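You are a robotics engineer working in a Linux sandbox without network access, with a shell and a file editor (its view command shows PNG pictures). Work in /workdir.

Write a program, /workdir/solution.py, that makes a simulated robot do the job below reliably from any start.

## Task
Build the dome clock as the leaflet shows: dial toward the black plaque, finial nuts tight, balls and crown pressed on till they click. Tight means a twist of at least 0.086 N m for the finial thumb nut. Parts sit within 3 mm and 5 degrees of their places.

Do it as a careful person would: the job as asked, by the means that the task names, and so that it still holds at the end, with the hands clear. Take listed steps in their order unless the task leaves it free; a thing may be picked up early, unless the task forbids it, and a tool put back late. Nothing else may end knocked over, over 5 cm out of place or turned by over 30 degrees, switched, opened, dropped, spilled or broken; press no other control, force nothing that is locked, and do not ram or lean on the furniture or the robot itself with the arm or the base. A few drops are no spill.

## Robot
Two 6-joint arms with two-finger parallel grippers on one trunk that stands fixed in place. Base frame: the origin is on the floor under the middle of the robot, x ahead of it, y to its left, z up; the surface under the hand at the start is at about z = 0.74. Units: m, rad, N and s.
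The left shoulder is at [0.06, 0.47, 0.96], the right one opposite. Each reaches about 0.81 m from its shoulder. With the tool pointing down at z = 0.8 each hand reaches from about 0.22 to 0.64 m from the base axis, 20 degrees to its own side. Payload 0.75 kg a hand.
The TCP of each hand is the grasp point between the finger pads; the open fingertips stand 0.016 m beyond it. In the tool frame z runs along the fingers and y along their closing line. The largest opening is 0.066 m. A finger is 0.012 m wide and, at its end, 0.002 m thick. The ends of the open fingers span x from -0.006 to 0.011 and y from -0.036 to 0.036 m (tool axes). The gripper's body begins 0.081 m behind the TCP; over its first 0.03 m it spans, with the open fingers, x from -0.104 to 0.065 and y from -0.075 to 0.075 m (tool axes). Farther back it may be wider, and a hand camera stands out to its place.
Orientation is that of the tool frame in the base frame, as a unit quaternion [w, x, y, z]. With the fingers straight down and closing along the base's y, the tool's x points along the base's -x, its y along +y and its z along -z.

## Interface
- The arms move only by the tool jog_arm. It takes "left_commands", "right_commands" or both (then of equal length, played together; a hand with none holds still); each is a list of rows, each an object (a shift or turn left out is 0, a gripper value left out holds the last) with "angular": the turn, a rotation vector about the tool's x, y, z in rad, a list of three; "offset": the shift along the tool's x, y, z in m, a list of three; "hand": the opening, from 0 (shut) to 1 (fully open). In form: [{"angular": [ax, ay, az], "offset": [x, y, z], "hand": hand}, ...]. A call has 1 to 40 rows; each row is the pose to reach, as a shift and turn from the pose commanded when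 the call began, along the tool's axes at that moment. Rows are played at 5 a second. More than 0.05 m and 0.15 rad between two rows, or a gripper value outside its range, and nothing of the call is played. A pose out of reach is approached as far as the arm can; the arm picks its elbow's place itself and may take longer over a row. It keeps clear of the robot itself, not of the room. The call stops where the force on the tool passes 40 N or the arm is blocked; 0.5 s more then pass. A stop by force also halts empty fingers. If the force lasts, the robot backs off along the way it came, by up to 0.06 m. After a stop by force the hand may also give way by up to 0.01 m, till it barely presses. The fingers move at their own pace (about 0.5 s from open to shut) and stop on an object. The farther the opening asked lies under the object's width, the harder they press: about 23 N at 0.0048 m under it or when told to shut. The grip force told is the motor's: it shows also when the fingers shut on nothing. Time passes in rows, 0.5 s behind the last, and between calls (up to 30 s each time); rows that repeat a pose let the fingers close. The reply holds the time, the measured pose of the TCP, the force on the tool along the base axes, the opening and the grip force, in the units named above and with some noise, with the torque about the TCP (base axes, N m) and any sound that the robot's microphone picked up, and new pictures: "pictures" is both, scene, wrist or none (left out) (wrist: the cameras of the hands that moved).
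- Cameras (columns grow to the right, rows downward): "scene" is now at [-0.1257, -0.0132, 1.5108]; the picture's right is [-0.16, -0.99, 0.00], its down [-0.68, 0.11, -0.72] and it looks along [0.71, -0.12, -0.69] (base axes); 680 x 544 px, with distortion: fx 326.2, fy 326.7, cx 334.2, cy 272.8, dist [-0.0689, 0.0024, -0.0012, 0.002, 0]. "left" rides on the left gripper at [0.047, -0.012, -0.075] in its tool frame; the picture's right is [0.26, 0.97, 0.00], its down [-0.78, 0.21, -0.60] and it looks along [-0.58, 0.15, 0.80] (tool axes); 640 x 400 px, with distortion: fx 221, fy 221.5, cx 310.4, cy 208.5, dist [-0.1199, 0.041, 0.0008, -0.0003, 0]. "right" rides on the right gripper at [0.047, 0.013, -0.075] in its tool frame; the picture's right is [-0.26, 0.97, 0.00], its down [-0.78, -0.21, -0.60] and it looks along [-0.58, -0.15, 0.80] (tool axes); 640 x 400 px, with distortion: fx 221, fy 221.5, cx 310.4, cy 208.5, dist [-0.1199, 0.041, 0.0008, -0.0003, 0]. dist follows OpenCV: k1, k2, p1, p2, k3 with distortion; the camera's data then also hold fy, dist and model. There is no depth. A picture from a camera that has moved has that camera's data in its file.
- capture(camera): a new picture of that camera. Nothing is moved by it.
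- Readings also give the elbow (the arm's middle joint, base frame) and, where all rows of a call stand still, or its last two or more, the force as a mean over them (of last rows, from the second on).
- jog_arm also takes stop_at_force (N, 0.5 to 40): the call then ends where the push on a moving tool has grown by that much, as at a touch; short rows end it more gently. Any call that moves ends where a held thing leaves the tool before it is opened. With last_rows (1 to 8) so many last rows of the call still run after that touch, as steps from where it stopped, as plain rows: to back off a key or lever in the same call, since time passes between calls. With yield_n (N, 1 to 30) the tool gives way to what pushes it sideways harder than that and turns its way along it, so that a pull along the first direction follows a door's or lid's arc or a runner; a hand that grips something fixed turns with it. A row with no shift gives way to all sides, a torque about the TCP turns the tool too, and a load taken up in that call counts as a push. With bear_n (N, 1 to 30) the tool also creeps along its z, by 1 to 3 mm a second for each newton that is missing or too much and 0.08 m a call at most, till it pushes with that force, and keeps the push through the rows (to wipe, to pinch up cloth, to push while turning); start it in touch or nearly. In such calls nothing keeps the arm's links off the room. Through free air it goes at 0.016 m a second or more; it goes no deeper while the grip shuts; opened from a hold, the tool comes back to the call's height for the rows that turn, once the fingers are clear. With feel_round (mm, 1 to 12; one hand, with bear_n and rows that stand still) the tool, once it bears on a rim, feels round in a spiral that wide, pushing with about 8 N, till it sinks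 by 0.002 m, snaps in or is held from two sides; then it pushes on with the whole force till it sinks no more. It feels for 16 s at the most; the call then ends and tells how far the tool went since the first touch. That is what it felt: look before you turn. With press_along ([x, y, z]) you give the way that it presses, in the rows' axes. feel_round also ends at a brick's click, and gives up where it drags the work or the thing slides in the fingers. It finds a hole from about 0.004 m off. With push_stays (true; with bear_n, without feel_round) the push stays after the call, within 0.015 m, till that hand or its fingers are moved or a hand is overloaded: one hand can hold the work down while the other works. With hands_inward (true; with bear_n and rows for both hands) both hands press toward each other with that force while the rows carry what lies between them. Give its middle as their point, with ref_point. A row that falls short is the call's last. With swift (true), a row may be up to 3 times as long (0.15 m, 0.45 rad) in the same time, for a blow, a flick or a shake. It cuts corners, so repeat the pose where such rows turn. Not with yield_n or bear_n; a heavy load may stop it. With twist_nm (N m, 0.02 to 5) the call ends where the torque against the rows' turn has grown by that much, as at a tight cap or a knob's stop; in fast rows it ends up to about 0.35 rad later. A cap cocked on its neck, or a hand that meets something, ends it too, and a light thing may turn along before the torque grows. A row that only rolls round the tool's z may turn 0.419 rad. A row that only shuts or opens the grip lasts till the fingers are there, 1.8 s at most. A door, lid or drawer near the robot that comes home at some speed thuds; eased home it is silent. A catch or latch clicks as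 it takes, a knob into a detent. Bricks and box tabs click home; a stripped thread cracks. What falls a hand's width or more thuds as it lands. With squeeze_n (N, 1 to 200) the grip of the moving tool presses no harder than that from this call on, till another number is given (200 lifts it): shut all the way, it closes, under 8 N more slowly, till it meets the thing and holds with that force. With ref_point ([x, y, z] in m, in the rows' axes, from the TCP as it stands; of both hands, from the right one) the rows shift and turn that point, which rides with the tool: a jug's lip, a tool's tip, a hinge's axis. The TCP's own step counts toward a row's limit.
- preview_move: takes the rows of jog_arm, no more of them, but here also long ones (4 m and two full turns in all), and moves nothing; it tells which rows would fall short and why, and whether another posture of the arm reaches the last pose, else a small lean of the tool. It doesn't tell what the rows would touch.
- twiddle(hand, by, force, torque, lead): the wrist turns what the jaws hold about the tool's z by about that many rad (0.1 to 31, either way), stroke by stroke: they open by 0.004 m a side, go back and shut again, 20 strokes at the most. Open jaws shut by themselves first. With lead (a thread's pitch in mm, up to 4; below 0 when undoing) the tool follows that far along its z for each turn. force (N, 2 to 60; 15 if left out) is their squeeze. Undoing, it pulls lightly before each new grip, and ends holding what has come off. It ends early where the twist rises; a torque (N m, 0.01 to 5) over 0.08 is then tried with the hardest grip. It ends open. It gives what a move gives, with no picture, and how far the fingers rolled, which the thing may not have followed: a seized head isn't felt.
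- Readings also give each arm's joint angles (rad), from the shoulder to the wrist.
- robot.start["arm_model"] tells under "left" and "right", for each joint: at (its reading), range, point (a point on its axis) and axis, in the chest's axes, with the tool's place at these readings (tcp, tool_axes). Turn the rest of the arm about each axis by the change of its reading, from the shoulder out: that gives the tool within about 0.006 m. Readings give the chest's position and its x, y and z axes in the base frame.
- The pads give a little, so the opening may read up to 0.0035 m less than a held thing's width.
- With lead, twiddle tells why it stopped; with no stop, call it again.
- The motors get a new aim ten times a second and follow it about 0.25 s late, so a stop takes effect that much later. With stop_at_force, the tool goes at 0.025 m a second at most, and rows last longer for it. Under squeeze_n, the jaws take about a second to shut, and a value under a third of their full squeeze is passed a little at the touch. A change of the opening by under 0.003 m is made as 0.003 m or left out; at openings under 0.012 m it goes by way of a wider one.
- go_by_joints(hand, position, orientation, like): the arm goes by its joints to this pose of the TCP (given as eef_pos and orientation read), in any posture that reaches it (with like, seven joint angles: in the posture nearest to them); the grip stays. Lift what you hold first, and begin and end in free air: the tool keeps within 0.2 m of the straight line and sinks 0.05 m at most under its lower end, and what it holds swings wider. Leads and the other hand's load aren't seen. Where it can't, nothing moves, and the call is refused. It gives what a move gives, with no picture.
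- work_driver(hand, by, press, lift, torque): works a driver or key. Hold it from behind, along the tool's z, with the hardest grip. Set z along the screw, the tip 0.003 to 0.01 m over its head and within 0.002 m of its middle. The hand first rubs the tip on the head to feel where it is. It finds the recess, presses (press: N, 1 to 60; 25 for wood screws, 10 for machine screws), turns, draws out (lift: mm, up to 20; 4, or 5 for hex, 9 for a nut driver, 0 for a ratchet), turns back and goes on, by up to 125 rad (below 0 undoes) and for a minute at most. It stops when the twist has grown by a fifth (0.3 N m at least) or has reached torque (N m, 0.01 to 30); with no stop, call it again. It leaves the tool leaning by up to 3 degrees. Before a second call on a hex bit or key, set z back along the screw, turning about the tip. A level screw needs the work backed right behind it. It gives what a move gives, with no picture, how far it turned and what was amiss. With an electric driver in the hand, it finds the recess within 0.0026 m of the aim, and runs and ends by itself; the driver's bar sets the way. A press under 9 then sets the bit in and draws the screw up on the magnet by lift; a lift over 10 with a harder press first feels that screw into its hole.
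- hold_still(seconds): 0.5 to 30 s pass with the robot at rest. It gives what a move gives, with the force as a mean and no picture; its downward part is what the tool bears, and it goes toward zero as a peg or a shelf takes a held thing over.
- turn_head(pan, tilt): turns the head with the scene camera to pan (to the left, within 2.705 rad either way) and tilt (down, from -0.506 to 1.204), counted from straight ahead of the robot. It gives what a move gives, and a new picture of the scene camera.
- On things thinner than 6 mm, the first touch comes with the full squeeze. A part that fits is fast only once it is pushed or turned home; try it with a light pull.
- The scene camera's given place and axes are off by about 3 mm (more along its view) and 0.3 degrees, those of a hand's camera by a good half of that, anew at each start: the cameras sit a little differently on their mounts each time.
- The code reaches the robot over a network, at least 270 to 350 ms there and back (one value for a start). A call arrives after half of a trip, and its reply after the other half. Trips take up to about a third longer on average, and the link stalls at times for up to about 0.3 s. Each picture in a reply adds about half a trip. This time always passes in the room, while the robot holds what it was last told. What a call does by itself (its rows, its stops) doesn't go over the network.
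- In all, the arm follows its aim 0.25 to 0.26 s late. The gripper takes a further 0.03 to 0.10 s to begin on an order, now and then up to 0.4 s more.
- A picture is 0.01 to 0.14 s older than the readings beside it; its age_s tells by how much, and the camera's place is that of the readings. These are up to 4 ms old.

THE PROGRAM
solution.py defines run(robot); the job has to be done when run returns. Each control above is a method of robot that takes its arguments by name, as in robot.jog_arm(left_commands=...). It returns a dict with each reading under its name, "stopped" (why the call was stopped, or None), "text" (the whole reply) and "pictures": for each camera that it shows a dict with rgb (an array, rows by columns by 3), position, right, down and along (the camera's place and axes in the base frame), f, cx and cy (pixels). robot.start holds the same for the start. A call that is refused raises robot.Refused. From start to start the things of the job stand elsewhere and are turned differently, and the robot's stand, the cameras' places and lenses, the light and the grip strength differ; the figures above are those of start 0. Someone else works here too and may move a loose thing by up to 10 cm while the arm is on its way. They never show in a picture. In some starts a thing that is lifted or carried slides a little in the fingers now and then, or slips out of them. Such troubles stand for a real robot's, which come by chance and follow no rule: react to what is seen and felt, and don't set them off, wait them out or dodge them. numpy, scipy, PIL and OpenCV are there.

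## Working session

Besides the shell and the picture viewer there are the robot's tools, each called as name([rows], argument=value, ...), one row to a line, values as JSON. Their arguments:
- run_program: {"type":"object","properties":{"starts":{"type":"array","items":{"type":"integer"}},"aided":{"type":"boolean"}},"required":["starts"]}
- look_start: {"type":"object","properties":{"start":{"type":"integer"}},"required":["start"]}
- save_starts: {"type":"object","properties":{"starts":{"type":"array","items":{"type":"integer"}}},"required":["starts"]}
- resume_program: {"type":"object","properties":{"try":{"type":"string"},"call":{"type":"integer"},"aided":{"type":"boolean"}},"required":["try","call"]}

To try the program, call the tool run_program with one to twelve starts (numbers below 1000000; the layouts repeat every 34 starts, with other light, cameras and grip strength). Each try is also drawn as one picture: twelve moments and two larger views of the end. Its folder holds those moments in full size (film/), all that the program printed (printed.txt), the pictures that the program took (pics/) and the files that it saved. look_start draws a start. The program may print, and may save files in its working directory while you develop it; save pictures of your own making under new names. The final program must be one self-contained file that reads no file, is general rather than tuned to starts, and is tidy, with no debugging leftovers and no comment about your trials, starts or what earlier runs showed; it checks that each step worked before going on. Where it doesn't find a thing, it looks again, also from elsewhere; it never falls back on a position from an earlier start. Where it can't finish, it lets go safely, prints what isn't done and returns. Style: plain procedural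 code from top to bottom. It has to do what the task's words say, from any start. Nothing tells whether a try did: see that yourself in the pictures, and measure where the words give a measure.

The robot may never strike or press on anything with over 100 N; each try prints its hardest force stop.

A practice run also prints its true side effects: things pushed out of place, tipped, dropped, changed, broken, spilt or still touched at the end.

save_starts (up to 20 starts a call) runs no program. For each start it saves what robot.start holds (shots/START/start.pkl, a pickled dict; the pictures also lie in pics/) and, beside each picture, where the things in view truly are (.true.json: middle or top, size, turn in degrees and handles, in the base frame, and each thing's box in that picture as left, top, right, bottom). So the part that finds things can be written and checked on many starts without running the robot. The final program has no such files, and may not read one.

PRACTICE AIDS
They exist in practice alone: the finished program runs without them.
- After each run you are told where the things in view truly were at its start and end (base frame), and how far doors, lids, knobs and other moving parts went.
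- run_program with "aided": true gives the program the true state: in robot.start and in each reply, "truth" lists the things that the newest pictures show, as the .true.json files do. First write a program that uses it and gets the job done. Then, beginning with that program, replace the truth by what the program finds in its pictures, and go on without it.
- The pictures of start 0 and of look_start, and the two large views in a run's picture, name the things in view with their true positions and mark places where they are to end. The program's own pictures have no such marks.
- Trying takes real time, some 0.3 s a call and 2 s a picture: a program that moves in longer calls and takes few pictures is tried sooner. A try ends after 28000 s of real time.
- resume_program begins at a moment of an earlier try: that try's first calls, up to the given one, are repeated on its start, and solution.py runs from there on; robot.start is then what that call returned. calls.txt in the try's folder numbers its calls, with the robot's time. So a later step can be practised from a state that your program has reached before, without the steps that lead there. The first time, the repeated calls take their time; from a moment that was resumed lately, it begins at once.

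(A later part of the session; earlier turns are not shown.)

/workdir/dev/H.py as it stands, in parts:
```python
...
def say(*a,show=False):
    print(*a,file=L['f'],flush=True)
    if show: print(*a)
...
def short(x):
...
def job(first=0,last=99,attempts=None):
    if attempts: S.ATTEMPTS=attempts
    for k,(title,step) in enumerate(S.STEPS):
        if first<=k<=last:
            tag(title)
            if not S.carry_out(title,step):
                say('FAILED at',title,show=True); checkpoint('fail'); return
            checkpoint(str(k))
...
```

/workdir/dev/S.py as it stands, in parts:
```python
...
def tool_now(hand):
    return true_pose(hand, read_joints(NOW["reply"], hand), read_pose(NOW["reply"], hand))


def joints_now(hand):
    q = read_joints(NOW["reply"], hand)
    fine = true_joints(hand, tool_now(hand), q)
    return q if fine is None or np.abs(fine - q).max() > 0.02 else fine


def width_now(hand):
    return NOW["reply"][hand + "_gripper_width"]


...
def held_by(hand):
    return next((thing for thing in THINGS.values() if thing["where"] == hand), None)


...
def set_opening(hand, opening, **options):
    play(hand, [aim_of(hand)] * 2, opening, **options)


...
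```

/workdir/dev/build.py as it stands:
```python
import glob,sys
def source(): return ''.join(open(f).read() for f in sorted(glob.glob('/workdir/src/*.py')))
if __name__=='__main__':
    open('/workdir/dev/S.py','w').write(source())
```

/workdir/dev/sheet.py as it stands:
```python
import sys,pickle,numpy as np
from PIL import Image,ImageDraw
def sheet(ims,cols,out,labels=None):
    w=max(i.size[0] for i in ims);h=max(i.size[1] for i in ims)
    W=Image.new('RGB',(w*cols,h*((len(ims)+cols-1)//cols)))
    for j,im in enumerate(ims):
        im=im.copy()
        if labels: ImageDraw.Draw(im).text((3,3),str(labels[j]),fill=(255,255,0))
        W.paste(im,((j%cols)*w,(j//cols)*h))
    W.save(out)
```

View /workdir/runs/040_start375/film.png

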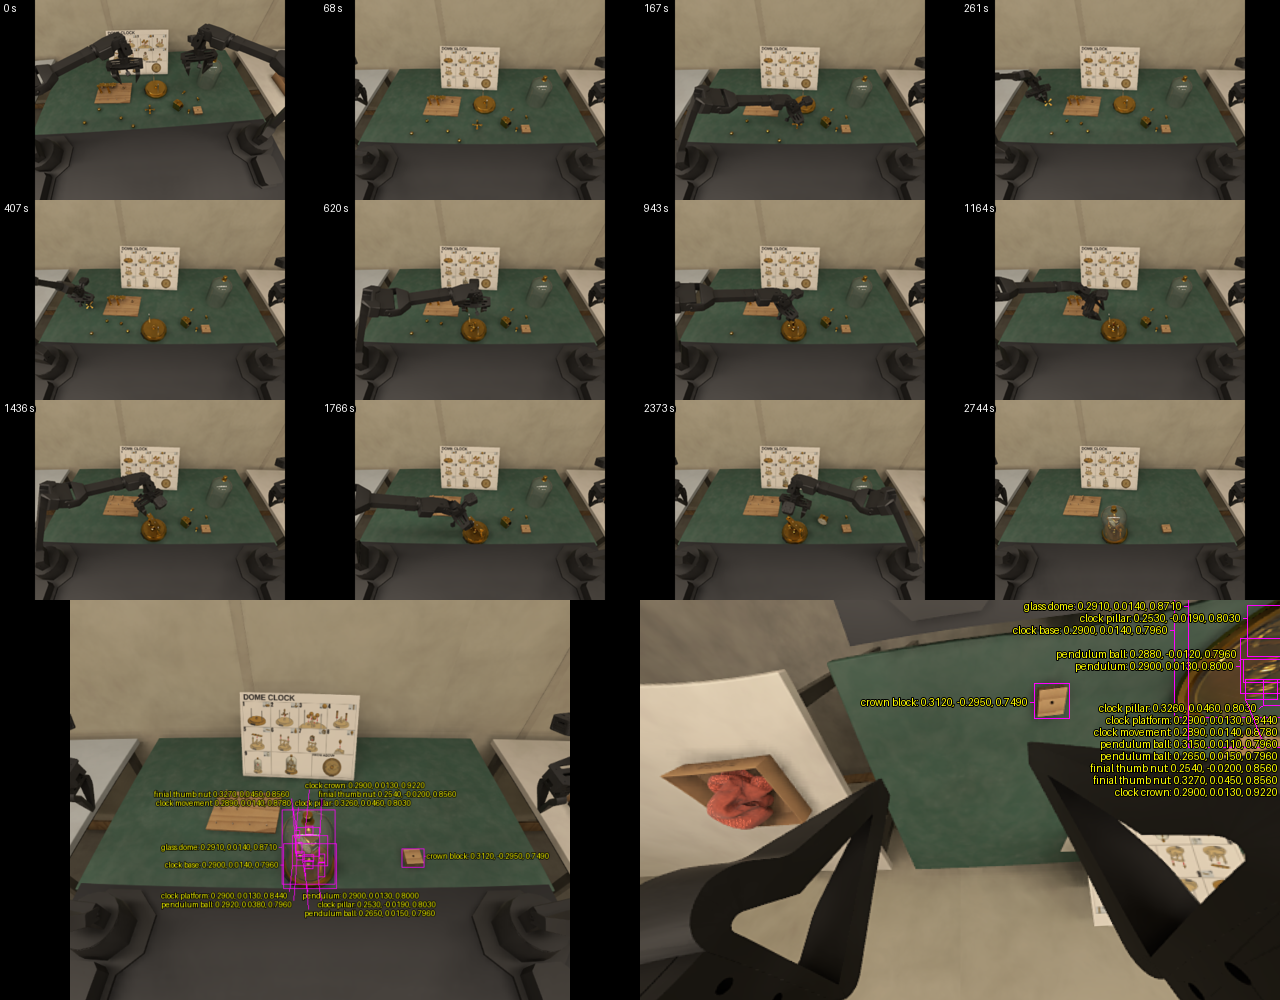

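```bash
cd /workdir; cat >> dev/H.py <<'EOF'
def inject(count=3,kinds=('pendulum','pillar','platform','nut','movement','crown')):
    """dev only: lets go of some parts at lift or in mid travel, to exercise the recoveries"""
    start=int(os.getcwd().split('start')[-1]); rng=np.random.default_rng(start)
    todo={kinds[(start+k*(len(kinds)//count)+(start//len(kinds))*k)%len(kinds)]:rng.choice(['lift','way']) for k in range(count)}
    say('INJECT',{k:str(v) for k,v in todo.items()},show=True)
    rise,swing=S.rise,S.swing
    def due(hand,when):
        t=S.held_by(hand)
        if t and todo.get(t['kind'])==when: del todo[t['kind']]; return True
    def drop(hand): say('DROP',short(tool_now(hand))); S.set_opening(hand,min(.066,width_now(hand)+.008))
    def r(hand,height):
        if due(hand,'lift'): rise(hand,rng.uniform(.03,.08)); drop(hand)
        return rise(hand,height)
    def s(hand,q):
        if due(hand,'way'): here=joints_now(hand); swing(hand,here+(q-here)*rng.uniform(.15,.6)); drop(hand)
        return swing(hand,q)
    S.rise,S.swing=r,s
EOF
cat > solution.py <<'EOF'
import sys; sys.path.insert(0,'/workdir/dev')
from H import *
@guarded
def run(robot):
    inject()
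    job(attempts=6)
EOF
cd dev; python -c "
import du,H
kinds=('pendulum','pillar','platform','nut','movement','crown');count=3
for start in range(376,388): print(start,[kinds[(start+k*(len(kinds)//count)+(start//len(kinds))*k)%len(kinds)] for k in range(count)])"
```

```text
376 ['movement', 'platform', 'pendulum']
377 ['crown', 'nut', 'pillar']
378 ['pendulum', 'crown', 'movement']
379 ['pillar', 'pendulum', 'crown']
380 ['platform', 'pillar', 'pendulum']
381 ['nut', 'platform', 'pillar']
382 ['movement', 'nut', 'platform']
383 ['crown', 'movement', 'nut']
384 ['pendulum', 'pendulum', 'pendulum']
385 ['pillar', 'pillar', 'pillar']
386 ['platform', 'platform', 'platform']
387 ['nut', 'nut', 'nut']
```

```bash
cd /workdir; sed -i 's|kinds\[(start+k\*(len(kinds)//count)+(start//len(kinds))\*k)%len(kinds)\]|kinds[(start+k*(1+start//6%2))%len(kinds)]|' dev/H.py; grep -n "todo=" dev/H.py; cd dev; python -c "import du,H"
```

```text
114:    todo={kinds[(start+k*(1+start//6%2))%len(kinds)]:rng.choice(['lift','way']) for k in range(count)}
```

run_program(starts=[376,377,378,379,380,381,382,383,384,385,386,387], aided=true)

```text
start 376: the program ran to its end; ended at 2672 s after 1391 calls; force stops 0; side effects: none; picture: runs/041_start376/film.png
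truly, at the start (base frame, m): clock base middle [0.573, 0.013, 0.796], turned 131.0 degrees; pendulum middle [0.489, 0.494, 0.772], turned 24.0 degrees; clock pillar middle [0.433, 0.341, 0.783], turned -92.0 degrees; clock pillar middle [0.431, 0.285, 0.783], turned -92.0 degrees; clock platform middle [0.49, 0.304, 0.766], turned -92.0 degrees; clock movement middle [0.325, -0.011, 0.776], turned -83.0 degrees; glass dome middle [0.638, -0.314, 0.851], turned 58.0 degrees; pendulum ball middle [0.621, 0.339, 0.749], turned 52.0 degrees; pendulum ball middle [0.582, 0.23, 0.749], turned -117.0 degrees; pendulum ball middle [0.368, 0.073, 0.749], turned 67.0 degrees; pendulum ball middle [0.407, -0.061, 0.749], turned 57.0 degrees; finial thumb nut middle [0.427, -0.01, 0.748], turned 160.0 degrees; finial thumb nut middle [0.577, -0.157, 0.748], turned 99.0 degrees; clock crown middle [0.368, -0.319, 0.748], turned 33.0 degrees; crown block middle [0.41, -0.24, 0.749], turned -90.0 degrees; clock parts board middle [0.43, 0.256, 0.751], turned -92.0 degrees
truly, at the end (base frame, m): clock base middle [0.377, 0.002, 0.796], turned 89.0 degrees; pendulum middle [0.376, 0.002, 0.8], turned 0.0 degrees; clock pillar middle [0.376, -0.047, 0.803], turned -25.0 degrees; clock pillar middle [0.377, 0.05, 0.803], turned -131.0 degrees; clock platform middle [0.376, 0.002, 0.844], turned -91.0 degrees; clock movement middle [0.377, 0.002, 0.878], turned 88.0 degrees; glass dome middle [0.377, 0.002, 0.871], turned 103.0 degrees; pendulum ball middle [0.358, 0.02, 0.796], turned -150.0 degrees; pendulum ball middle [0.393, 0.019, 0.796], turned -158.0 degrees; pendulum ball middle [0.358, -0.016, 0.796], turned -48.0 degrees; finial thumb nut middle [0.375, -0.047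, 0.856], turned -85.0 degrees; finial thumb nut middle [0.377, 0.051, 0.856], turned -134.0 degrees; clock crown middle [0.375, 0.002, 0.922], turned -114.0 degrees
INJECT {'movement': 'lift', 'crown': 'lift', 'pendulum': 'way'}
!! 70 At placing the base: the movement slipped from the fingers.
!! 253 At the pendulum: the pendulum slipped from the fingers.
!! 691 At the pillars: the pillar slipped from the fingers.
!! 1275 At the crown: the crown slipped from the fingers.
calls 1387 sim 2672 real 2878

start 377: the program ran to its end; ended at 3694 s after 1741 calls; force stops 0; side effects: none; picture: runs/041_start377/film.png
truly, at the start (base frame, m): clock base middle [0.344, -0.008, 0.796], turned 99.0 degrees; pendulum middle [0.304, 0.488, 0.772], turned -58.0 degrees; clock pillar middle [0.355, 0.371, 0.783], turned -92.0 degrees; clock pillar middle [0.353, 0.315, 0.783], turned -92.0 degrees; clock platform middle [0.412, 0.334, 0.766], turned -92.0 degrees; clock movement middle [0.485, 0.021, 0.776], turned -16.0 degrees; glass dome middle [0.422, -0.354, 0.851], turned -18.0 degrees; pendulum ball middle [0.276, 0.25, 0.757], turned 72.0 degrees; pendulum ball middle [0.235, 0.422, 0.749], turned 3.0 degrees; pendulum ball middle [0.397, 0.17, 0.757], turned 122.0 degrees; pendulum ball middle [0.542, 0.082, 0.749], turned 52.0 degrees; finial thumb nut middle [0.222, 0.048, 0.748], turned -48.0 degrees; finial thumb nut middle [0.25, -0.361, 0.748], turned 88.0 degrees; clock crown middle [0.341, -0.218, 0.748], turned 36.0 degrees; crown block middle [0.26, -0.24, 0.749], turned -90.0 degrees; clock parts board middle [0.352, 0.286, 0.751], turned -92.0 degrees
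truly, at the end (base frame, m): clock base middle [0.343, -0.007, 0.796], turned 98.0 degrees; pendulum middle [0.342, -0.007, 0.8], turned -171.0 degrees; clock pillar middle [0.35, -0.056, 0.803], turned -12.0 degrees; clock pillar middle [0.336, 0.041, 0.803], turned -145.0 degrees; clock platform middle [0.343, -0.008, 0.844], turned 98.0 degrees; clock movement middle [0.345, -0.008, 0.878], turned 98.0 degrees; glass dome middle [0.422, -0.354, 0.851], turned -18.0 degrees; pendulum ball middle [0.328, -0.027, 0.796], turned -3.0 degrees; pendulum ball middle [0.357, 0.013, 0.796], turned 11.0 degrees; pendulum ball middle [0.322, 0.008, 0.796], turned -121.0 degrees; pendulum ball middle [0.362, -0.022, 0.796], turned 47.0 degrees; finial thumb nut middle [0.335, 0.041, 0.856], turned 50.0 degrees; finial thumb nut middle [0.349, -0.056, 0.856], turned -92.0 degrees; clock crown middle [0.339, 0.005, 0.915], turned 147.0 degrees; clock parts board middle [0.352, 0.286, 0.751], turned -92.0 degrees; leaflet middle [0.684, 0.184, 0.873], turned -88.0 degrees
INJECT {'crown': 'way', 'pendulum': 'lift', 'pillar': 'lift'}
!! 112 At the pendulum: the pendulum slipped from the fingers.
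!! 363 At the balls: the ball slipped from the fingers.
!! 678 At the pillars: the pillar slipped from the fingers.
!! 1233 At the crown: the crown slipped from the fingers.
!! 1342 At the crown: the crown doesn't click.
!! 1441 At the crown: the crown is not to be found.
!! 1540 At the crown: the crown is not to be found.
!! 1639 At the crown: the crown is not to be found.
!! 1738 At the crown: the crown is not to be found.
FAILED at the crown
calls 1738 sim 3693 real 3778

start 378: the program ran to its end; ended at 1979 s after 988 calls; force stops 0; side effects: none; picture: runs/041_start378/film.png
truly, at the start (base frame, m): clock base middle [0.391, -0.087, 0.796], turned 161.0 degrees; pendulum middle [0.564, -0.042, 0.772], turned -177.0 degrees; clock pillar middle [0.459, 0.255, 0.783], turned -72.0 degrees; clock pillar middle [0.476, 0.202, 0.783], turned -72.0 degrees; clock platform middle [0.525, 0.24, 0.766], turned -72.0 degrees; clock movement middle [0.659, -0.195, 0.776], turned -153.0 degrees; glass dome middle [0.55, -0.393, 0.851], turned -161.0 degrees; pendulum ball middle [0.314, 0.285, 0.749], turned 170.0 degrees; pendulum ball middle [0.567, 0.042, 0.75], turned -104.0 degrees; pendulum ball middle [0.326, 0.155, 0.749], turned 122.0 degrees; pendulum ball middle [0.277, 0.087, 0.749], turned -60.0 degrees; finial thumb nut middle [0.34, -0.393, 0.748], turned -88.0 degrees; finial thumb nut middle [0.249, -0.034, 0.748], turned -10.0 degrees; clock crown middle [0.26, -0.361, 0.748], turned 144.0 degrees; clock parts board middle [0.485, 0.174, 0.751], turned -72.0 degrees; crown block middle [0.31, -0.29, 0.749], turned -90.0 degrees
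truly, at the end (base frame, m): clock base middle [0.303, -0.02, 0.796], turned 131.0 degrees; pendulum middle [0.302, -0.02, 0.8], turned -138.0 degrees; clock pillar middle [0.334, -0.057, 0.803], turned -103.0 degrees; clock pillar middle [0.27, 0.017, 0.803], turned -110.0 degrees; clock platform middle [0.499, 0.191, 0.754], turned -70.0 degrees; clock movement middle [0.659, -0.195, 0.776], turned -153.0 degrees; glass dome middle [0.55, -0.393, 0.851], turned -161.0 degrees; pendulum ball middle [0.327, -0.022, 0.796], turned 29.0 degrees; pendulum ball middle [0.277, -0.019, 0.796], turned -119.0 degrees; pendulum ball middle [0.301, -0.045, 0.796], turned 133.0 degrees; pendulum ball middle [0.304, 0.005, 0.796], turned -18.0 degrees; finial thumb nut middle [0.34, -0.393, 0.748], turned -88.0 degrees; finial thumb nut middle [0.409, -0.249, 0.748], turned -34.0 degrees; clock crown middle [0.26, -0.361, 0.748], turned 144.0 degrees; clock parts board middle [0.485, 0.174, 0.751], turned -72.0 degrees; leaflet middle [0.732, 0.16, 0.873], turned -87.0 degrees
INJECT {'pendulum': 'way', 'platform': 'way', 'movement': 'way'}
!! 140 At the pendulum: the pendulum slipped from the fingers.
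!! 827 At the platform: the platform slipped from the fingers.
!! 860 At the platform: the platform is not where it was.
!! 893 At the platform: the platform is not where it was.
!! 926 At the platform: the platform is not where it was.
!! 955 At the platform: the platform is not where it was.
!! 988 At the platform: the platform is not where it was.
FAILED at the platform
calls 988 sim 1979 real 2358

start 379: the program ran to its end; ended at 3157 s after 1608 calls; force stops 0; side effects: none; picture: runs/041_start379/film.png
truly, at the start (base frame, m): clock base middle [0.528, -0.096, 0.796], turned -90.0 degrees; pendulum middle [0.64, 0.065, 0.772], turned -57.0 degrees; clock pillar middle [0.5, 0.3, 0.783], turned -90.0 degrees; clock pillar middle [0.5, 0.244, 0.783], turned -90.0 degrees; clock platform middle [0.558, 0.265, 0.766], turned -90.0 degrees; clock movement middle [0.673, -0.171, 0.776], turned 145.0 degrees; glass dome middle [0.574, -0.317, 0.851], turned -62.0 degrees; pendulum ball middle [0.36, 0.138, 0.749], turned -135.0 degrees; pendulum ball middle [0.479, 0.056, 0.749], turned 159.0 degrees; pendulum ball middle [0.525, 0.174, 0.757], turned -151.0 degrees; pendulum ball middle [0.675, 0.217, 0.749], turned 22.0 degrees; finial thumb nut middle [0.405, -0.133, 0.748], turned 173.0 degrees; finial thumb nut middle [0.347, -0.278, 0.748], turned 20.0 degrees; clock crown middle [0.361, -0.202, 0.748], turned -57.0 degrees; crown block middle [0.41, -0.34, 0.749], turned -90.0 degrees; clock parts board middle [0.5, 0.215, 0.751], turned -90.0 degrees
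truly, at the end (base frame, m): clock base middle [0.369, 0.007, 0.796], turned -85.0 degrees; pendulum middle [0.37, 0.007, 0.8], turned 4.0 degrees; clock pillar middle [0.374, -0.042, 0.803], turned -100.0 degrees; clock pillar middle [0.366, 0.056, 0.803], turned -127.0 degrees; clock platform middle [0.37, 0.007, 0.844], turned -86.0 degrees; clock movement middle [0.368, 0.008, 0.878], turned -86.0 degrees; glass dome middle [0.37, 0.008, 0.871], turned 2.0 degrees; pendulum ball middle [0.389, -0.01, 0.796], turned -180.0 degrees; pendulum ball middle [0.351, 0.023, 0.796], turned -152.0 degrees; pendulum ball middle [0.354, -0.012, 0.796], turned 125.0 degrees; pendulum ball middle [0.387, 0.025, 0.796], turned 174.0 degrees; finial thumb nut middle [0.374, -0.042, 0.856], turned -89.0 degrees; finial thumb nut middle [0.366, 0.056, 0.856], turned -90.0 degrees; clock crown middle [0.37, 0.008, 0.922], turned -176.0 degrees; crown block middle [0.41, -0.34, 0.749], turned -90.0 degrees
INJECT {'pillar': 'way', 'nut': 'way', 'crown': 'way'}
!! 82 At placing the base: the nut slipped from the fingers.
!! 445 At the balls: the ball slipped from the fingers.
!! 742 At the pillars: the pillar slipped from the fingers.
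!! 814 At the pillars: the pillar slipped from the fingers.
!! 1074 At the nuts: the fingers have lost the nut.
!! 1431 At the crown: the crown slipped from the fingers.
!! 1476 At the crown: the crown slipped from the fingers.
calls 1604 sim 3156 real 3210

start 380: the program ran to its end; ended at 1304 s after 581 calls; force stops 1, the hardest at 40 N; side effects: clock pendulum on the floor; clock ball1 on the floor; clock ball3 on the floor; picture: runs/041_start380/film.png
truly, at the start (base frame, m): clock base middle [0.493, -0.025, 0.796], turned 178.0 degrees; pendulum middle [0.601, 0.134, 0.772], turned -113.0 degrees; clock pillar middle [0.45, 0.3, 0.783], turned -96.0 degrees; clock pillar middle [0.444, 0.244, 0.783], turned -96.0 degrees; clock platform middle [0.504, 0.259, 0.766], turned -96.0 degrees; clock movement middle [0.412, -0.157, 0.776], turned -179.0 degrees; glass dome middle [0.504, -0.293, 0.851], turned -135.0 degrees; pendulum ball middle [0.62, 0.316, 0.749], turned -47.0 degrees; pendulum ball middle [0.626, 0.207, 0.749], turned 126.0 degrees; pendulum ball middle [0.428, 0.391, 0.749], turned -52.0 degrees; pendulum ball middle [0.387, 0.178, 0.757], turned -29.0 degrees; finial thumb nut middle [0.301, -0.089, 0.748], turned -99.0 degrees; finial thumb nut middle [0.372, 0.052, 0.748], turned -128.0 degrees; clock crown middle [0.342, -0.151, 0.748], turned 178.0 degrees; clock parts board middle [0.441, 0.215, 0.751], turned -96.0 degrees; crown block middle [0.36, -0.29, 0.749], turned -90.0 degrees
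truly, at the end (base frame, m): clock base middle [0.314, -0.027, 0.796], turned 57.0 degrees; clock pillar middle [0.45, 0.3, 0.783], turned -96.0 degrees; clock pillar middle [0.444, 0.244, 0.783], turned -96.0 degrees; clock platform middle [0.504, 0.259, 0.766], turned -96.0 degrees; clock movement middle [0.412, -0.157, 0.776], turned -179.0 degrees; glass dome middle [0.504, -0.293, 0.851], turned -135.0 degrees; pendulum ball middle [0.428, 0.391, 0.749], turned -52.0 degrees; finial thumb nut middle [0.279, 0.152, 0.748], turned 48.0 degrees; finial thumb nut middle [0.279, -0.128, 0.748], turned 115.0 degrees; clock crown middle [0.342, -0.151, 0.748], turned 178.0 degrees; clock parts board middle [0.441, 0.215, 0.751], turned -96.0 degrees; crown block middle [0.36, -0.29, 0.749], turned -90.0 degrees
INJECT {'platform': 'way', 'movement': 'lift', 'pendulum': 'way'}
!! 167 At the pendulum: the pendulum slipped from the fingers.
!! 451 At the balls: the right arm was stopped on its way.
!! 479 At the balls: the pendulum doesn't show on the base as it should.
!! 506 At the balls: the pendulum doesn't show on the base as it should.
!! 531 At the balls: the pendulum doesn't show on the base as it should.
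!! 556 At the balls: the pendulum doesn't show on the base as it should.
!! 581 At the balls: the pendulum doesn't show on the base as it should.
FAILED at the balls
calls 581 sim 1304 real 1964

start 381: the program ran to its end; ended at 2406 s after 956 calls; force stops 1, the hardest at 40 N; side effects: none; picture: runs/041_start381/film.png
truly, at the start (base frame, m): clock base middle [0.513, -0.002, 0.796], turned -175.0 degrees; pendulum middle [0.365, 0.142, 0.772], turned -180.0 degrees; clock pillar middle [0.5, 0.485, 0.783], turned -90.0 degrees; clock pillar middle [0.5, 0.429, 0.783], turned -90.0 degrees; clock platform middle [0.558, 0.45, 0.766], turned -90.0 degrees; clock movement middle [0.376, -0.062, 0.776], turned -128.0 degrees; glass dome middle [0.48, -0.242, 0.851], turned -15.0 degrees; pendulum ball middle [0.487, 0.286, 0.757], turned 178.0 degrees; pendulum ball middle [0.312, 0.229, 0.749], turned 60.0 degrees; pendulum ball middle [0.254, 0.403, 0.749], turned 140.0 degrees; pendulum ball middle [0.257, 0.354, 0.749], turned 4.0 degrees; finial thumb nut middle [0.44, 0.243, 0.748], turned 100.0 degrees; finial thumb nut middle [0.284, -0.077, 0.748], turned -22.0 degrees; clock crown middle [0.389, 0.055, 0.748], turned -30.0 degrees; crown block middle [0.31, -0.19, 0.749], turned -90.0 degrees
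truly, at the end (base frame, m): clock base middle [0.392, 0.069, 0.796], turned -160.0 degrees; pendulum middle [0.39, 0.07, 0.8], turned -169.0 degrees; clock pillar middle [0.5, 0.485, 0.783], turned -90.0 degrees; clock pillar middle [0.5, 0.429, 0.783], turned -90.0 degrees; clock platform middle [0.558, 0.45, 0.766], turned -90.0 degrees; clock movement middle [0.515, 0.177, 0.776], turned -120.0 degrees; glass dome middle [0.48, -0.242, 0.851], turned -15.0 degrees; pendulum ball middle [0.376, 0.049, 0.796], turned -51.0 degrees; pendulum ball middle [0.404, 0.09, 0.796], turned -134.0 degrees; pendulum ball middle [0.37, 0.083, 0.794], turned -177.0 degrees; pendulum ball middle [0.416, 0.109, 0.778], turned 90.0 degrees; finial thumb nut middle [0.44, 0.243, 0.748], turned 100.0 degrees; finial thumb nut middle [0.284, -0.077, 0.748], turned -22.0 degrees; clock crown middle [0.316, -0.122, 0.748], turned 133.0 degrees; crown block middle [0.31, -0.19, 0.749], turned -90.0 degrees; clock parts board middle [0.501, 0.4, 0.751], turned -90.0 degrees
INJECT {'nut': 'way', 'crown': 'way', 'pillar': 'way'}
!! 97 At placing the base: the crown slipped from the fingers.
!! 423 At the balls: the left arm was stopped on its way.
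!! 476 At the balls: a ball has come off its pin.
!! 655 At the balls: a ball is not to be found.
!! 750 At the balls: a ball is not to be found.
!! 853 At the balls: a ball is not to be found.
!! 956 At the balls: a ball is not to be found.
FAILED at the balls
calls 956 sim 2406 real 3103

start 382: the program ran to its end; ended at 2935 s after 1482 calls; force stops 0; side effects: none; picture: runs/041_start382/film.png
truly, at the start (base frame, m): clock base middle [0.497, 0.106, 0.796], turned -41.0 degrees; pendulum middle [0.556, 0.366, 0.772], turned -99.0 degrees; clock pillar middle [0.4, 0.5, 0.783], turned -90.0 degrees; clock pillar middle [0.4, 0.444, 0.783], turned -90.0 degrees; clock platform middle [0.458, 0.465, 0.766], turned -90.0 degrees; clock movement middle [0.287, 0.031, 0.776], turned 37.0 degrees; glass dome middle [0.465, -0.253, 0.851], turned -159.0 degrees; pendulum ball middle [0.43, 0.27, 0.749], turned 83.0 degrees; pendulum ball middle [0.531, 0.264, 0.749], turned -111.0 degrees; pendulum ball middle [0.297, 0.191, 0.749], turned -143.0 degrees; pendulum ball middle [0.266, 0.491, 0.749], turned 123.0 degrees; finial thumb nut middle [0.466, -0.092, 0.748], turned -163.0 degrees; finial thumb nut middle [0.225, -0.088, 0.748], turned -72.0 degrees; clock crown middle [0.328, -0.219, 0.748], turned -122.0 degrees; crown block middle [0.31, -0.14, 0.749], turned -90.0 degrees; clock parts board middle [0.4, 0.415, 0.751], turned -90.0 degrees
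truly, at the end (base frame, m): clock base middle [0.315, -0.008, 0.796], turned -60.0 degrees; pendulum middle [0.316, -0.007, 0.8], turned -148.0 degrees; clock pillar middle [0.34, -0.049, 0.803], turned -167.0 degrees; clock pillar middle [0.291, 0.035, 0.803], turned -152.0 degrees; clock platform middle [0.316, -0.007, 0.844], turned 120.0 degrees; clock movement middle [0.315, -0.008, 0.878], turned -60.0 degrees; glass dome middle [0.317, -0.006, 0.871], turned -129.0 degrees; pendulum ball middle [0.34, -0.013, 0.796], turned -171.0 degrees; pendulum ball middle [0.322, 0.017, 0.796], turned 158.0 degrees; pendulum ball middle [0.291, -0.002, 0.796], turned 147.0 degrees; pendulum ball middle [0.31, -0.032, 0.796], turned -80.0 degrees; finial thumb nut middle [0.291, 0.035, 0.856], turned -80.0 degrees; finial thumb nut middle [0.341, -0.049, 0.856], turned -160.0 degrees; clock crown middle [0.316, -0.007, 0.922], turned -115.0 degrees; clock parts board middle [0.399, 0.414, 0.751], turned -90.0 degrees
INJECT {'movement': 'lift', 'pendulum': 'lift', 'platform': 'way'}
!! 71 At placing the base: the movement slipped from the fingers.
!! 218 At the pendulum: the pendulum slipped from the fingers.
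!! 701 At the platform: the platform slipped from the fingers.
!! 1091 At the nuts: the fingers have lost the nut.
!! 1141 At the nuts: the fingers have lost the nut.
!! 1186 At the nuts: the fingers have lost the nut.
!! 1229 At the nuts: the fingers have lost the nut.
calls 1477 sim 2935 real 3121

start 383: the program ran to its end; ended at 2745 s after 1427 calls; force stops 0; side effects: none; picture: runs/041_start383/film.png
truly, at the start (base frame, m): clock base middle [0.466, 0.134, 0.796], turned -179.0 degrees; pendulum middle [0.538, 0.451, 0.772], turned 167.0 degrees; clock pillar middle [0.376, 0.452, 0.783], turned -85.0 degrees; clock pillar middle [0.38, 0.396, 0.783], turned -85.0 degrees; clock platform middle [0.436, 0.422, 0.766], turned -85.0 degrees; clock movement middle [0.323, 0.165, 0.776], turned 159.0 degrees; glass dome middle [0.559, -0.256, 0.851], turned -41.0 degrees; pendulum ball middle [0.293, 0.585, 0.749], turned 88.0 degrees; pendulum ball middle [0.428, 0.262, 0.757], turned 30.0 degrees; pendulum ball middle [0.521, 0.283, 0.749], turned 105.0 degrees; pendulum ball middle [0.258, 0.426, 0.749], turned -52.0 degrees; finial thumb nut middle [0.37, -0.201, 0.748], turned -57.0 degrees; finial thumb nut middle [0.321, -0.066, 0.748], turned -166.0 degrees; clock crown middle [0.323, -0.305, 0.748], turned -165.0 degrees; crown block middle [0.31, -0.19, 0.749], turned -90.0 degrees; clock parts board middle [0.383, 0.368, 0.751], turned -85.0 degrees
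truly, at the end (base frame, m): clock base middle [0.366, 0.032, 0.796], turned 171.0 degrees; pendulum middle [0.365, 0.031, 0.8], turned 80.0 degrees; clock pillar middle [0.414, 0.023, 0.803], turned -167.0 degrees; clock pillar middle [0.318, 0.038, 0.803], turned -161.0 degrees; clock platform middle [0.366, 0.03, 0.844], turned -9.0 degrees; clock movement middle [0.365, 0.032, 0.878], turned 170.0 degrees; glass dome middle [0.367, 0.03, 0.871], turned -6.0 degrees; pendulum ball middle [0.345, 0.016, 0.796], turned -133.0 degrees; pendulum ball middle [0.351, 0.051, 0.796], turned 133.0 degrees; pendulum ball middle [0.38, 0.01, 0.796], turned 82.0 degrees; pendulum ball middle [0.386, 0.045, 0.796], turned 86.0 degrees; finial thumb nut middle [0.317, 0.038, 0.856], turned -90.0 degrees; finial thumb nut middle [0.414, 0.023, 0.856], turned -102.0 degrees; clock crown middle [0.365, 0.03, 0.922], turned -99.0 degrees; clock parts board middle [0.382, 0.368, 0.751], turned -85.0 degrees
INJECT {'crown': 'lift', 'pillar': 'lift', 'nut': 'way'}
!! 77 At placing the base: the nut slipped from the fingers.
!! 215 At the pendulum: the pendulum slipped from the fingers.
!! 639 At the pillars: the pillar slipped from the fingers.
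!! 885 At the nuts: the fingers have lost the nut.
!! 1009 At the nuts: a straight move leaves the reach of the left arm.
!! 1245 At the crown: the crown slipped from the fingers.
calls 1426 sim 2745 real 2875

start 384: the program ran to its end; ended at 3029 s after 1510 calls; force stops 0; side effects: none; picture: runs/041_start384/film.png
truly, at the start (base frame, m): clock base middle [0.466, 0.121, 0.796], turned -174.0 degrees; pendulum middle [0.31, 0.044, 0.772], turned 148.0 degrees; clock pillar middle [0.468, 0.51, 0.783], turned -90.0 degrees; clock pillar middle [0.469, 0.454, 0.783], turned -90.0 degrees; clock platform middle [0.526, 0.475, 0.766], turned -90.0 degrees; clock movement middle [0.504, -0.103, 0.776], turned 87.0 degrees; glass dome middle [0.658, -0.142, 0.851], turned 164.0 degrees; pendulum ball middle [0.492, 0.273, 0.749], turned 164.0 degrees; pendulum ball middle [0.625, 0.221, 0.749], turned -9.0 degrees; pendulum ball middle [0.32, 0.368, 0.749], turned -58.0 degrees; pendulum ball middle [0.454, 0.604, 0.749], turned 139.0 degrees; finial thumb nut middle [0.306, 0.17, 0.748], turned -18.0 degrees; finial thumb nut middle [0.285, -0.164, 0.748], turned 103.0 degrees; clock crown middle [0.523, 0.003, 0.748], turned 0.0 degrees; crown block middle [0.36, -0.14, 0.749], turned -90.0 degrees; clock parts board middle [0.469, 0.425, 0.751], turned -90.0 degrees
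truly, at the end (base frame, m): clock base middle [0.337, -0.004, 0.796], turned -89.0 degrees; pendulum middle [0.338, -0.003, 0.8], turned 180.0 degrees; clock pillar middle [0.338, -0.053, 0.803], turned -168.0 degrees; clock pillar middle [0.338, 0.046, 0.803], turned -149.0 degrees; clock platform middle [0.337, -0.003, 0.844], turned 90.0 degrees; clock movement middle [0.335, -0.003, 0.878], turned -90.0 degrees; glass dome middle [0.338, -0.003, 0.871], turned -167.0 degrees; pendulum ball middle [0.32, 0.015, 0.796], turned 93.0 degrees; pendulum ball middle [0.355, 0.015, 0.796], turned 125.0 degrees; pendulum ball middle [0.32, -0.021, 0.796], turned 123.0 degrees; finial thumb nut middle [0.337, 0.045, 0.856], turned 148.0 degrees; finial thumb nut middle [0.338, -0.053, 0.856], turned -94.0 degrees; clock crown middle [0.337, -0.003, 0.922], turned -62.0 degrees
INJECT {'pendulum': 'lift', 'pillar': 'lift', 'platform': 'lift'}
!! 70 At placing the base: the pendulum slipped from the fingers.
!! 96 At placing the base: the pendulum slipped from the fingers.
!! 611 At the pillars: the pillar slipped from the fingers.
!! 680 At the pillars: the pillar slipped from the fingers.
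!! 762 At the platform: the platform slipped from the fingers.
!! 1305 At the crown: the robot's body is in the way of the right arm.
!! 1345 At the crown: the robot's body is in the way of the right arm.
calls 1507 sim 3028 real 3046

start 385: the program ran to its end; ended at 2502 s after 1298 calls; force stops 0; side effects: none; picture: runs/041_start385/film.png
truly, at the start (base frame, m): clock base middle [0.46, 0.152, 0.796], turned 0.0 degrees; pendulum middle [0.339, 0.369, 0.772], turned 79.0 degrees; clock pillar middle [0.45, 0.45, 0.783], turned -90.0 degrees; clock pillar middle [0.45, 0.394, 0.783], turned -90.0 degrees; clock platform middle [0.508, 0.415, 0.766], turned -90.0 degrees; clock movement middle [0.444, -0.038, 0.776], turned 27.0 degrees; glass dome middle [0.628, -0.23, 0.851], turned -106.0 degrees; pendulum ball middle [0.585, 0.35, 0.749], turned 103.0 degrees; pendulum ball middle [0.47, 0.275, 0.757], turned 117.0 degrees; pendulum ball middle [0.29, 0.27, 0.749], turned 5.0 degrees; pendulum ball middle [0.345, 0.219, 0.749], turned -101.0 degrees; finial thumb nut middle [0.379, -0.035, 0.748], turned -105.0 degrees; finial thumb nut middle [0.296, 0.075, 0.748], turned 179.0 degrees; clock crown middle [0.523, 0.0, 0.748], turned -58.0 degrees; clock parts board middle [0.45, 0.365, 0.751], turned -90.0 degrees; crown block middle [0.36, -0.19, 0.749], turned -90.0 degrees
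truly, at the end (base frame, m): clock base middle [0.343, -0.005, 0.796], turned -73.0 degrees; pendulum middle [0.344, -0.005, 0.8], turned 107.0 degrees; clock pillar middle [0.358, -0.052, 0.803], turned 16.0 degrees; clock pillar middle [0.33, 0.043, 0.803], turned -137.0 degrees; clock platform middle [0.344, -0.004, 0.844], turned -74.0 degrees; clock movement middle [0.342, -0.005, 0.878], turned -73.0 degrees; glass dome middle [0.344, -0.004, 0.871], turned -44.0 degrees; pendulum ball middle [0.332, -0.027, 0.796], turned -29.0 degrees; pendulum ball middle [0.356, 0.017, 0.796], turned 134.0 degrees; pendulum ball middle [0.366, -0.017, 0.796], turned 94.0 degrees; pendulum ball middle [0.322, 0.007, 0.796], turned 165.0 degrees; finial thumb nut middle [0.33, 0.042, 0.856], turned -120.0 degrees; finial thumb nut middle [0.358, -0.052, 0.856], turned -136.0 degrees; clock crown middle [0.344, -0.004, 0.922], turned 76.0 degrees
INJECT {'pillar': 'way', 'platform': 'lift', 'nut': 'way'}
!! 100 At placing the base: the nut slipped from the fingers.
!! 639 At the pillars: the pillar slipped from the fingers.
!! 756 At the platform: the platform slipped from the fingers.
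calls 1294 sim 2502 real 2773

start 386: the program ran to its end; ended at 2491 s after 1292 calls; force stops 0; side effects: none; picture: runs/041_start386/film.png
truly, at the start (base frame, m): clock base middle [0.392, 0.031, 0.796], turned 172.0 degrees; pendulum middle [0.521, 0.209, 0.772], turned 101.0 degrees; clock pillar middle [0.387, 0.372, 0.783], turned -98.0 degrees; clock pillar middle [0.38, 0.317, 0.783], turned -98.0 degrees; clock platform middle [0.44, 0.33, 0.766], turned -98.0 degrees; clock movement middle [0.478, -0.171, 0.776], turned 145.0 degrees; glass dome middle [0.633, -0.269, 0.851], turned -78.0 degrees; pendulum ball middle [0.43, 0.474, 0.749], turned 40.0 degrees; pendulum ball middle [0.258, 0.04, 0.749], turned -6.0 degrees; pendulum ball middle [0.346, 0.463, 0.749], turned 121.0 degrees; pendulum ball middle [0.566, 0.276, 0.749], turned -46.0 degrees; finial thumb nut middle [0.537, -0.074, 0.748], turned 97.0 degrees; finial thumb nut middle [0.493, -0.102, 0.748], turned 136.0 degrees; clock crown middle [0.237, -0.023, 0.748], turned 57.0 degrees; crown block middle [0.31, -0.24, 0.749], turned -90.0 degrees; clock parts board middle [0.376, 0.288, 0.751], turned -98.0 degrees
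truly, at the end (base frame, m): clock base middle [0.349, -0.008, 0.796], turned 97.0 degrees; pendulum middle [0.348, -0.008, 0.8], turned 97.0 degrees; clock pillar middle [0.354, -0.056, 0.803], turned 88.0 degrees; clock pillar middle [0.342, 0.04, 0.803], turned -135.0 degrees; clock platform middle [0.348, -0.008, 0.844], turned 97.0 degrees; clock movement middle [0.351, -0.007, 0.878], turned 97.0 degrees; glass dome middle [0.348, -0.008, 0.871], turned -59.0 degrees; pendulum ball middle [0.363, 0.011, 0.796], turned 138.0 degrees; pendulum ball middle [0.328, 0.007, 0.796], turned 78.0 degrees; pendulum ball middle [0.332, -0.028, 0.796], turned 54.0 degrees; finial thumb nut middle [0.342, 0.04, 0.856], turned -155.0 degrees; finial thumb nut middle [0.354, -0.057, 0.856], turned -143.0 degrees; clock crown middle [0.349, -0.007, 0.922], turned -136.0 degrees; crown block middle [0.31, -0.24, 0.749], turned -90.0 degrees; clock parts board middle [0.376, 0.288, 0.751], turned -98.0 degrees
INJECT {'platform': 'lift', 'nut': 'lift', 'movement': 'way'}
!! 608 At the platform: the platform slipped from the fingers.
!! 700 At the nuts: the nut slipped from the fingers.
!! 1124 At the movement: the movement slipped from the fingers.
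calls 1288 sim 2491 real 2647

start 387: the program ran to its end; ended at 652 s after 304 calls; force stops 0; side effects: clock base is still touched; picture: runs/041_start387/film.png
truly, at the start (base frame, m): clock base middle [0.538, 0.094, 0.796], turned 11.0 degrees; pendulum middle [0.317, 0.307, 0.772], turned -85.0 degrees; clock pillar middle [0.493, 0.433, 0.783], turned -96.0 degrees; clock pillar middle [0.487, 0.377, 0.783], turned -96.0 degrees; clock platform middle [0.547, 0.392, 0.766], turned -96.0 degrees; clock movement middle [0.415, -0.105, 0.776], turned 2.0 degrees; glass dome middle [0.525, -0.245, 0.851], turned -90.0 degrees; pendulum ball middle [0.617, 0.507, 0.749], turned 21.0 degrees; pendulum ball middle [0.326, 0.434, 0.749], turned -152.0 degrees; pendulum ball middle [0.395, 0.554, 0.749], turned -66.0 degrees; pendulum ball middle [0.381, -0.009, 0.749], turned 152.0 degrees; finial thumb nut middle [0.439, -0.346, 0.748], turned 112.0 degrees; finial thumb nut middle [0.319, -0.017, 0.748], turned 147.0 degrees; clock crown middle [0.621, -0.248, 0.748], turned -147.0 degrees; crown block middle [0.36, -0.19, 0.749], turned -90.0 degrees; clock parts board middle [0.484, 0.348, 0.751], turned -96.0 degrees
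truly, at the end (base frame, m): clock base middle [0.373, 0.059, 0.797], turned -27.0 degrees; pendulum middle [0.317, 0.307, 0.772], turned -85.0 degrees; clock pillar middle [0.493, 0.433, 0.783], turned -96.0 degrees; clock pillar middle [0.487, 0.377, 0.783], turned -96.0 degrees; clock platform middle [0.547, 0.392, 0.766], turned -96.0 degrees; clock movement middle [0.415, -0.105, 0.776], turned 2.0 degrees; glass dome middle [0.525, -0.245, 0.851], turned -90.0 degrees; pendulum ball middle [0.326, 0.434, 0.749], turned -152.0 degrees; pendulum ball middle [0.395, 0.554, 0.749], turned -66.0 degrees; pendulum ball middle [0.303, 0.169, 0.749], turned -13.0 degrees; finial thumb nut middle [0.439, -0.346, 0.748], turned 112.0 degrees; finial thumb nut middle [0.272, -0.135, 0.748], turned 148.0 degrees; crown block middle [0.36, -0.19, 0.749], turned -90.0 degrees; clock parts board middle [0.484, 0.348, 0.751], turned -96.0 degrees; leaflet middle [0.784, 0.206, 0.873], turned -97.0 degrees
INJECT {'nut': 'lift', 'movement': 'lift', 'crown': 'lift'}
!! 99 At placing the base: the nut slipped from the fingers.
!! 177 At placing the base: the fingers didn't shut on the base.
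!! 208 At placing the base: the fingers didn't shut on the base.
!! 240 At placing the base: the fingers didn't shut on the base.
!! 272 At placing the base: the fingers didn't shut on the base.
!! 304 At placing the base: the fingers didn't shut on the base.
FAILED at placing the base
calls 304 sim 652 real 865
```

```bash
cd /workdir; cat dev/lg.py | head -30; python dev/lg.py 041_start380 440 452 | cut -c1-260; echo; python dev/lg.py 041_start381 412 424 | cut -c1-260
```

```text
"""lg.py run [from] [to] [T] [s]: compact log (s: steps only)"""
import sys,re,glob
a=int(sys.argv[2]) if len(sys.argv)>2 else 0; b=int(sys.argv[3]) if len(sys.argv)>3 else 99999; n=0; out=[]; steps='s' in sys.argv[4:]
for l in open(glob.glob(f'/workdir/runs/{sys.argv[1]}*/log.txt')[0]):
    m=re.match(r' *(\d+) +[\d./]+ (\w+) ',l)
    if m: n=int(m.group(1))
    if not a<=n<=b: continue
    if steps and (m and not re.search(r"\['|stop",l) or l.startswith(('< notice','< lower','< align','< measure_held True','> bring','> preview','> leave'))): continue
    l=re.sub(r", 'press_along': \[[^]]*\]","",l.rstrip()); l=re.sub(r' T\[[^]]*\]','',l) if 'T' not in sys.argv[4:] else l; l=l.replace("{'pictures': 'wrist'}",'pic').replace('jog_ar','j'); l=re.sub(r' +',' ',l)
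    l=re.sub(r' [\d.]+/\d+ ',' ',l); l=re.sub(r' g[\d.]+','',l) if 'g' not in sys.argv[4:] else l
    if l.startswith('<') and out and not steps: out[-1]+=' '+l
    else: out.append((f'{n} ' if steps and not m else '')+l)
print('\n'.join(x[:(700 if 'CHECKP' in x and 'c' in sys.argv[4:] else 30 if 'CHECKP' in x else 300)] for x in out))
 440 j3 L [355.7 -10.3 805.3] F[0.8, -0.6, 4.1] w19.3 < let_down True miss [-1.4 -0. 0.9] short -1.9 q3 1.29
> leave <l c1.0 lean15 lean15>
 441 j2 L [353.9 -6.8 799.2] F[-0.8, 0.0, 0.6] w29.1
 442 j4 L [356.7 -6.2 811.6] F[0.1, -0.4, -2.2] w29.1
 443 j6 L [357.3 -6.2 876.8] F[-0.4, 0.0, -1.6] w29.1
> examine pendulum 0.7679
 444 j2 L [358. -6.8 877.6] F[1.0, -3.2, -1.7] w66.1
 445 go_by_0 L [330.5 10.8 874.4] F[2.6, -4.6, -1.2] w66.1
 446 j1 L [329.7 11.8 874.5] F[3.0, -5.4, -1.2] w66.1 pic < notice base
 447 go_by_0 L [ 214. 448.1 1115.2] F[1.2, -0.8, 1.9] w66.1
 448 go_by_0 R [348.8 -49.5 853. ] F[-1.6, -3.0, 1.7] w66.1
 449 j1 R [349.3 -49.2 852.8] F[-1.9, -2.5, 0.5] w66.1 pic < notice base < notice pendulum < notice pendulum < find_turn 2 [342. 1.5 768.6]y97.4t0.3 < examine [342. 1.5 768.6]y97.4t0.3
> press_on ball 4 0.0187 0
 450 j2 R [349.2 -49. 852.7] F[-2.7, -3.9, 1.9] w4.5
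 451 go_by_0 R [323.9 -8.6 982.5] F[13.5, 16.5, -17.2] w4.2 stopped (right hand): the force on the tool passed its limit at 40 N (the readings are from after the stop); the commanded pose is now the measured one ['stops so far: 1, the hardest at 40 N', 'stoppe
!! 451 At the balls: the right arm was stopped on its way.
> stand_back
 452 go_by_0 R [326.3 -11.9 973.9] F[0.6, -0.6, -9.8] w4.2 ['stops so far: 1, the hardest at 40 N']

 412 j3 L [277.4 37.6 806. ] F[2.0, 0.7, 0.9] w19.0
 413 j3 L [278. 36.9 805.2] F[-1.3, 5.6, 7.7] w19.0 < let_down True miss [-0.3 -0.3 -1.3] short -0.2 q3 1.73
> leave <l c0.9 lean15 lean15>
 414 j2 L [278.2 36.8 805.1] F[0.4, 0.1, -0.4] w29.1
 415 j4 L [278.1 35.9 813.5] F[-1.2, 2.2, -3.1] w29.1
 416 j6 L [279.2 33.4 880. ] F[-0.8, 0.7, -1.8] w29.1
> examine pendulum 0.7679
 417 j2 L [279.4 32.9 880.7] F[0.6, -1.2, -2.1] w65.9
 418 go_by_0 L [291.4 19.2 873.7] F[-2.2, 6.1, 0.0] w65.9
 419 j1 L [291.8 18.9 873.6] F[-3.1, 6.1, -0.7] w65.9 pic < notice base
 420 go_by_0 L [351.2 50.4 851.1] F[-5.7, 4.3, 0.9] w65.9
 421 j1 L [350.9 49.9 851.4] F[-4.3, 4.8, 0.5] w65.9 pic < notice base < notice pendulum < notice pendulum < find_turn 2 [298.4 28.7 768.7]y16.3t3.4 < examine [298.4 28.7 768.7]y16.3t3.4
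> press_on ball 4 0.0187 0
 422 j2 L [352.1 49.5 851.4] F[-2.3, 2.8, 0.8] w4.5
 423 go_by_0 L [359.3 64.5 892.3] F[4.1, -4.0, -9.5] w1.3 stopped (left hand): the force on the tool passed its limit at 40 N (the readings are from after the stop); the commanded pose is now the measured one ['stops so far: 1, the hardest at 40 N', 'stopped (
!! 423 At the balls: the left arm was stopped on its way.
> stand_back
 424 go_by_0 L [362.6 69.8 890.7] F[-3.9, 5.7, -3.4] w1.3 ['stops so far: 1, the hardest at 40 N']
```

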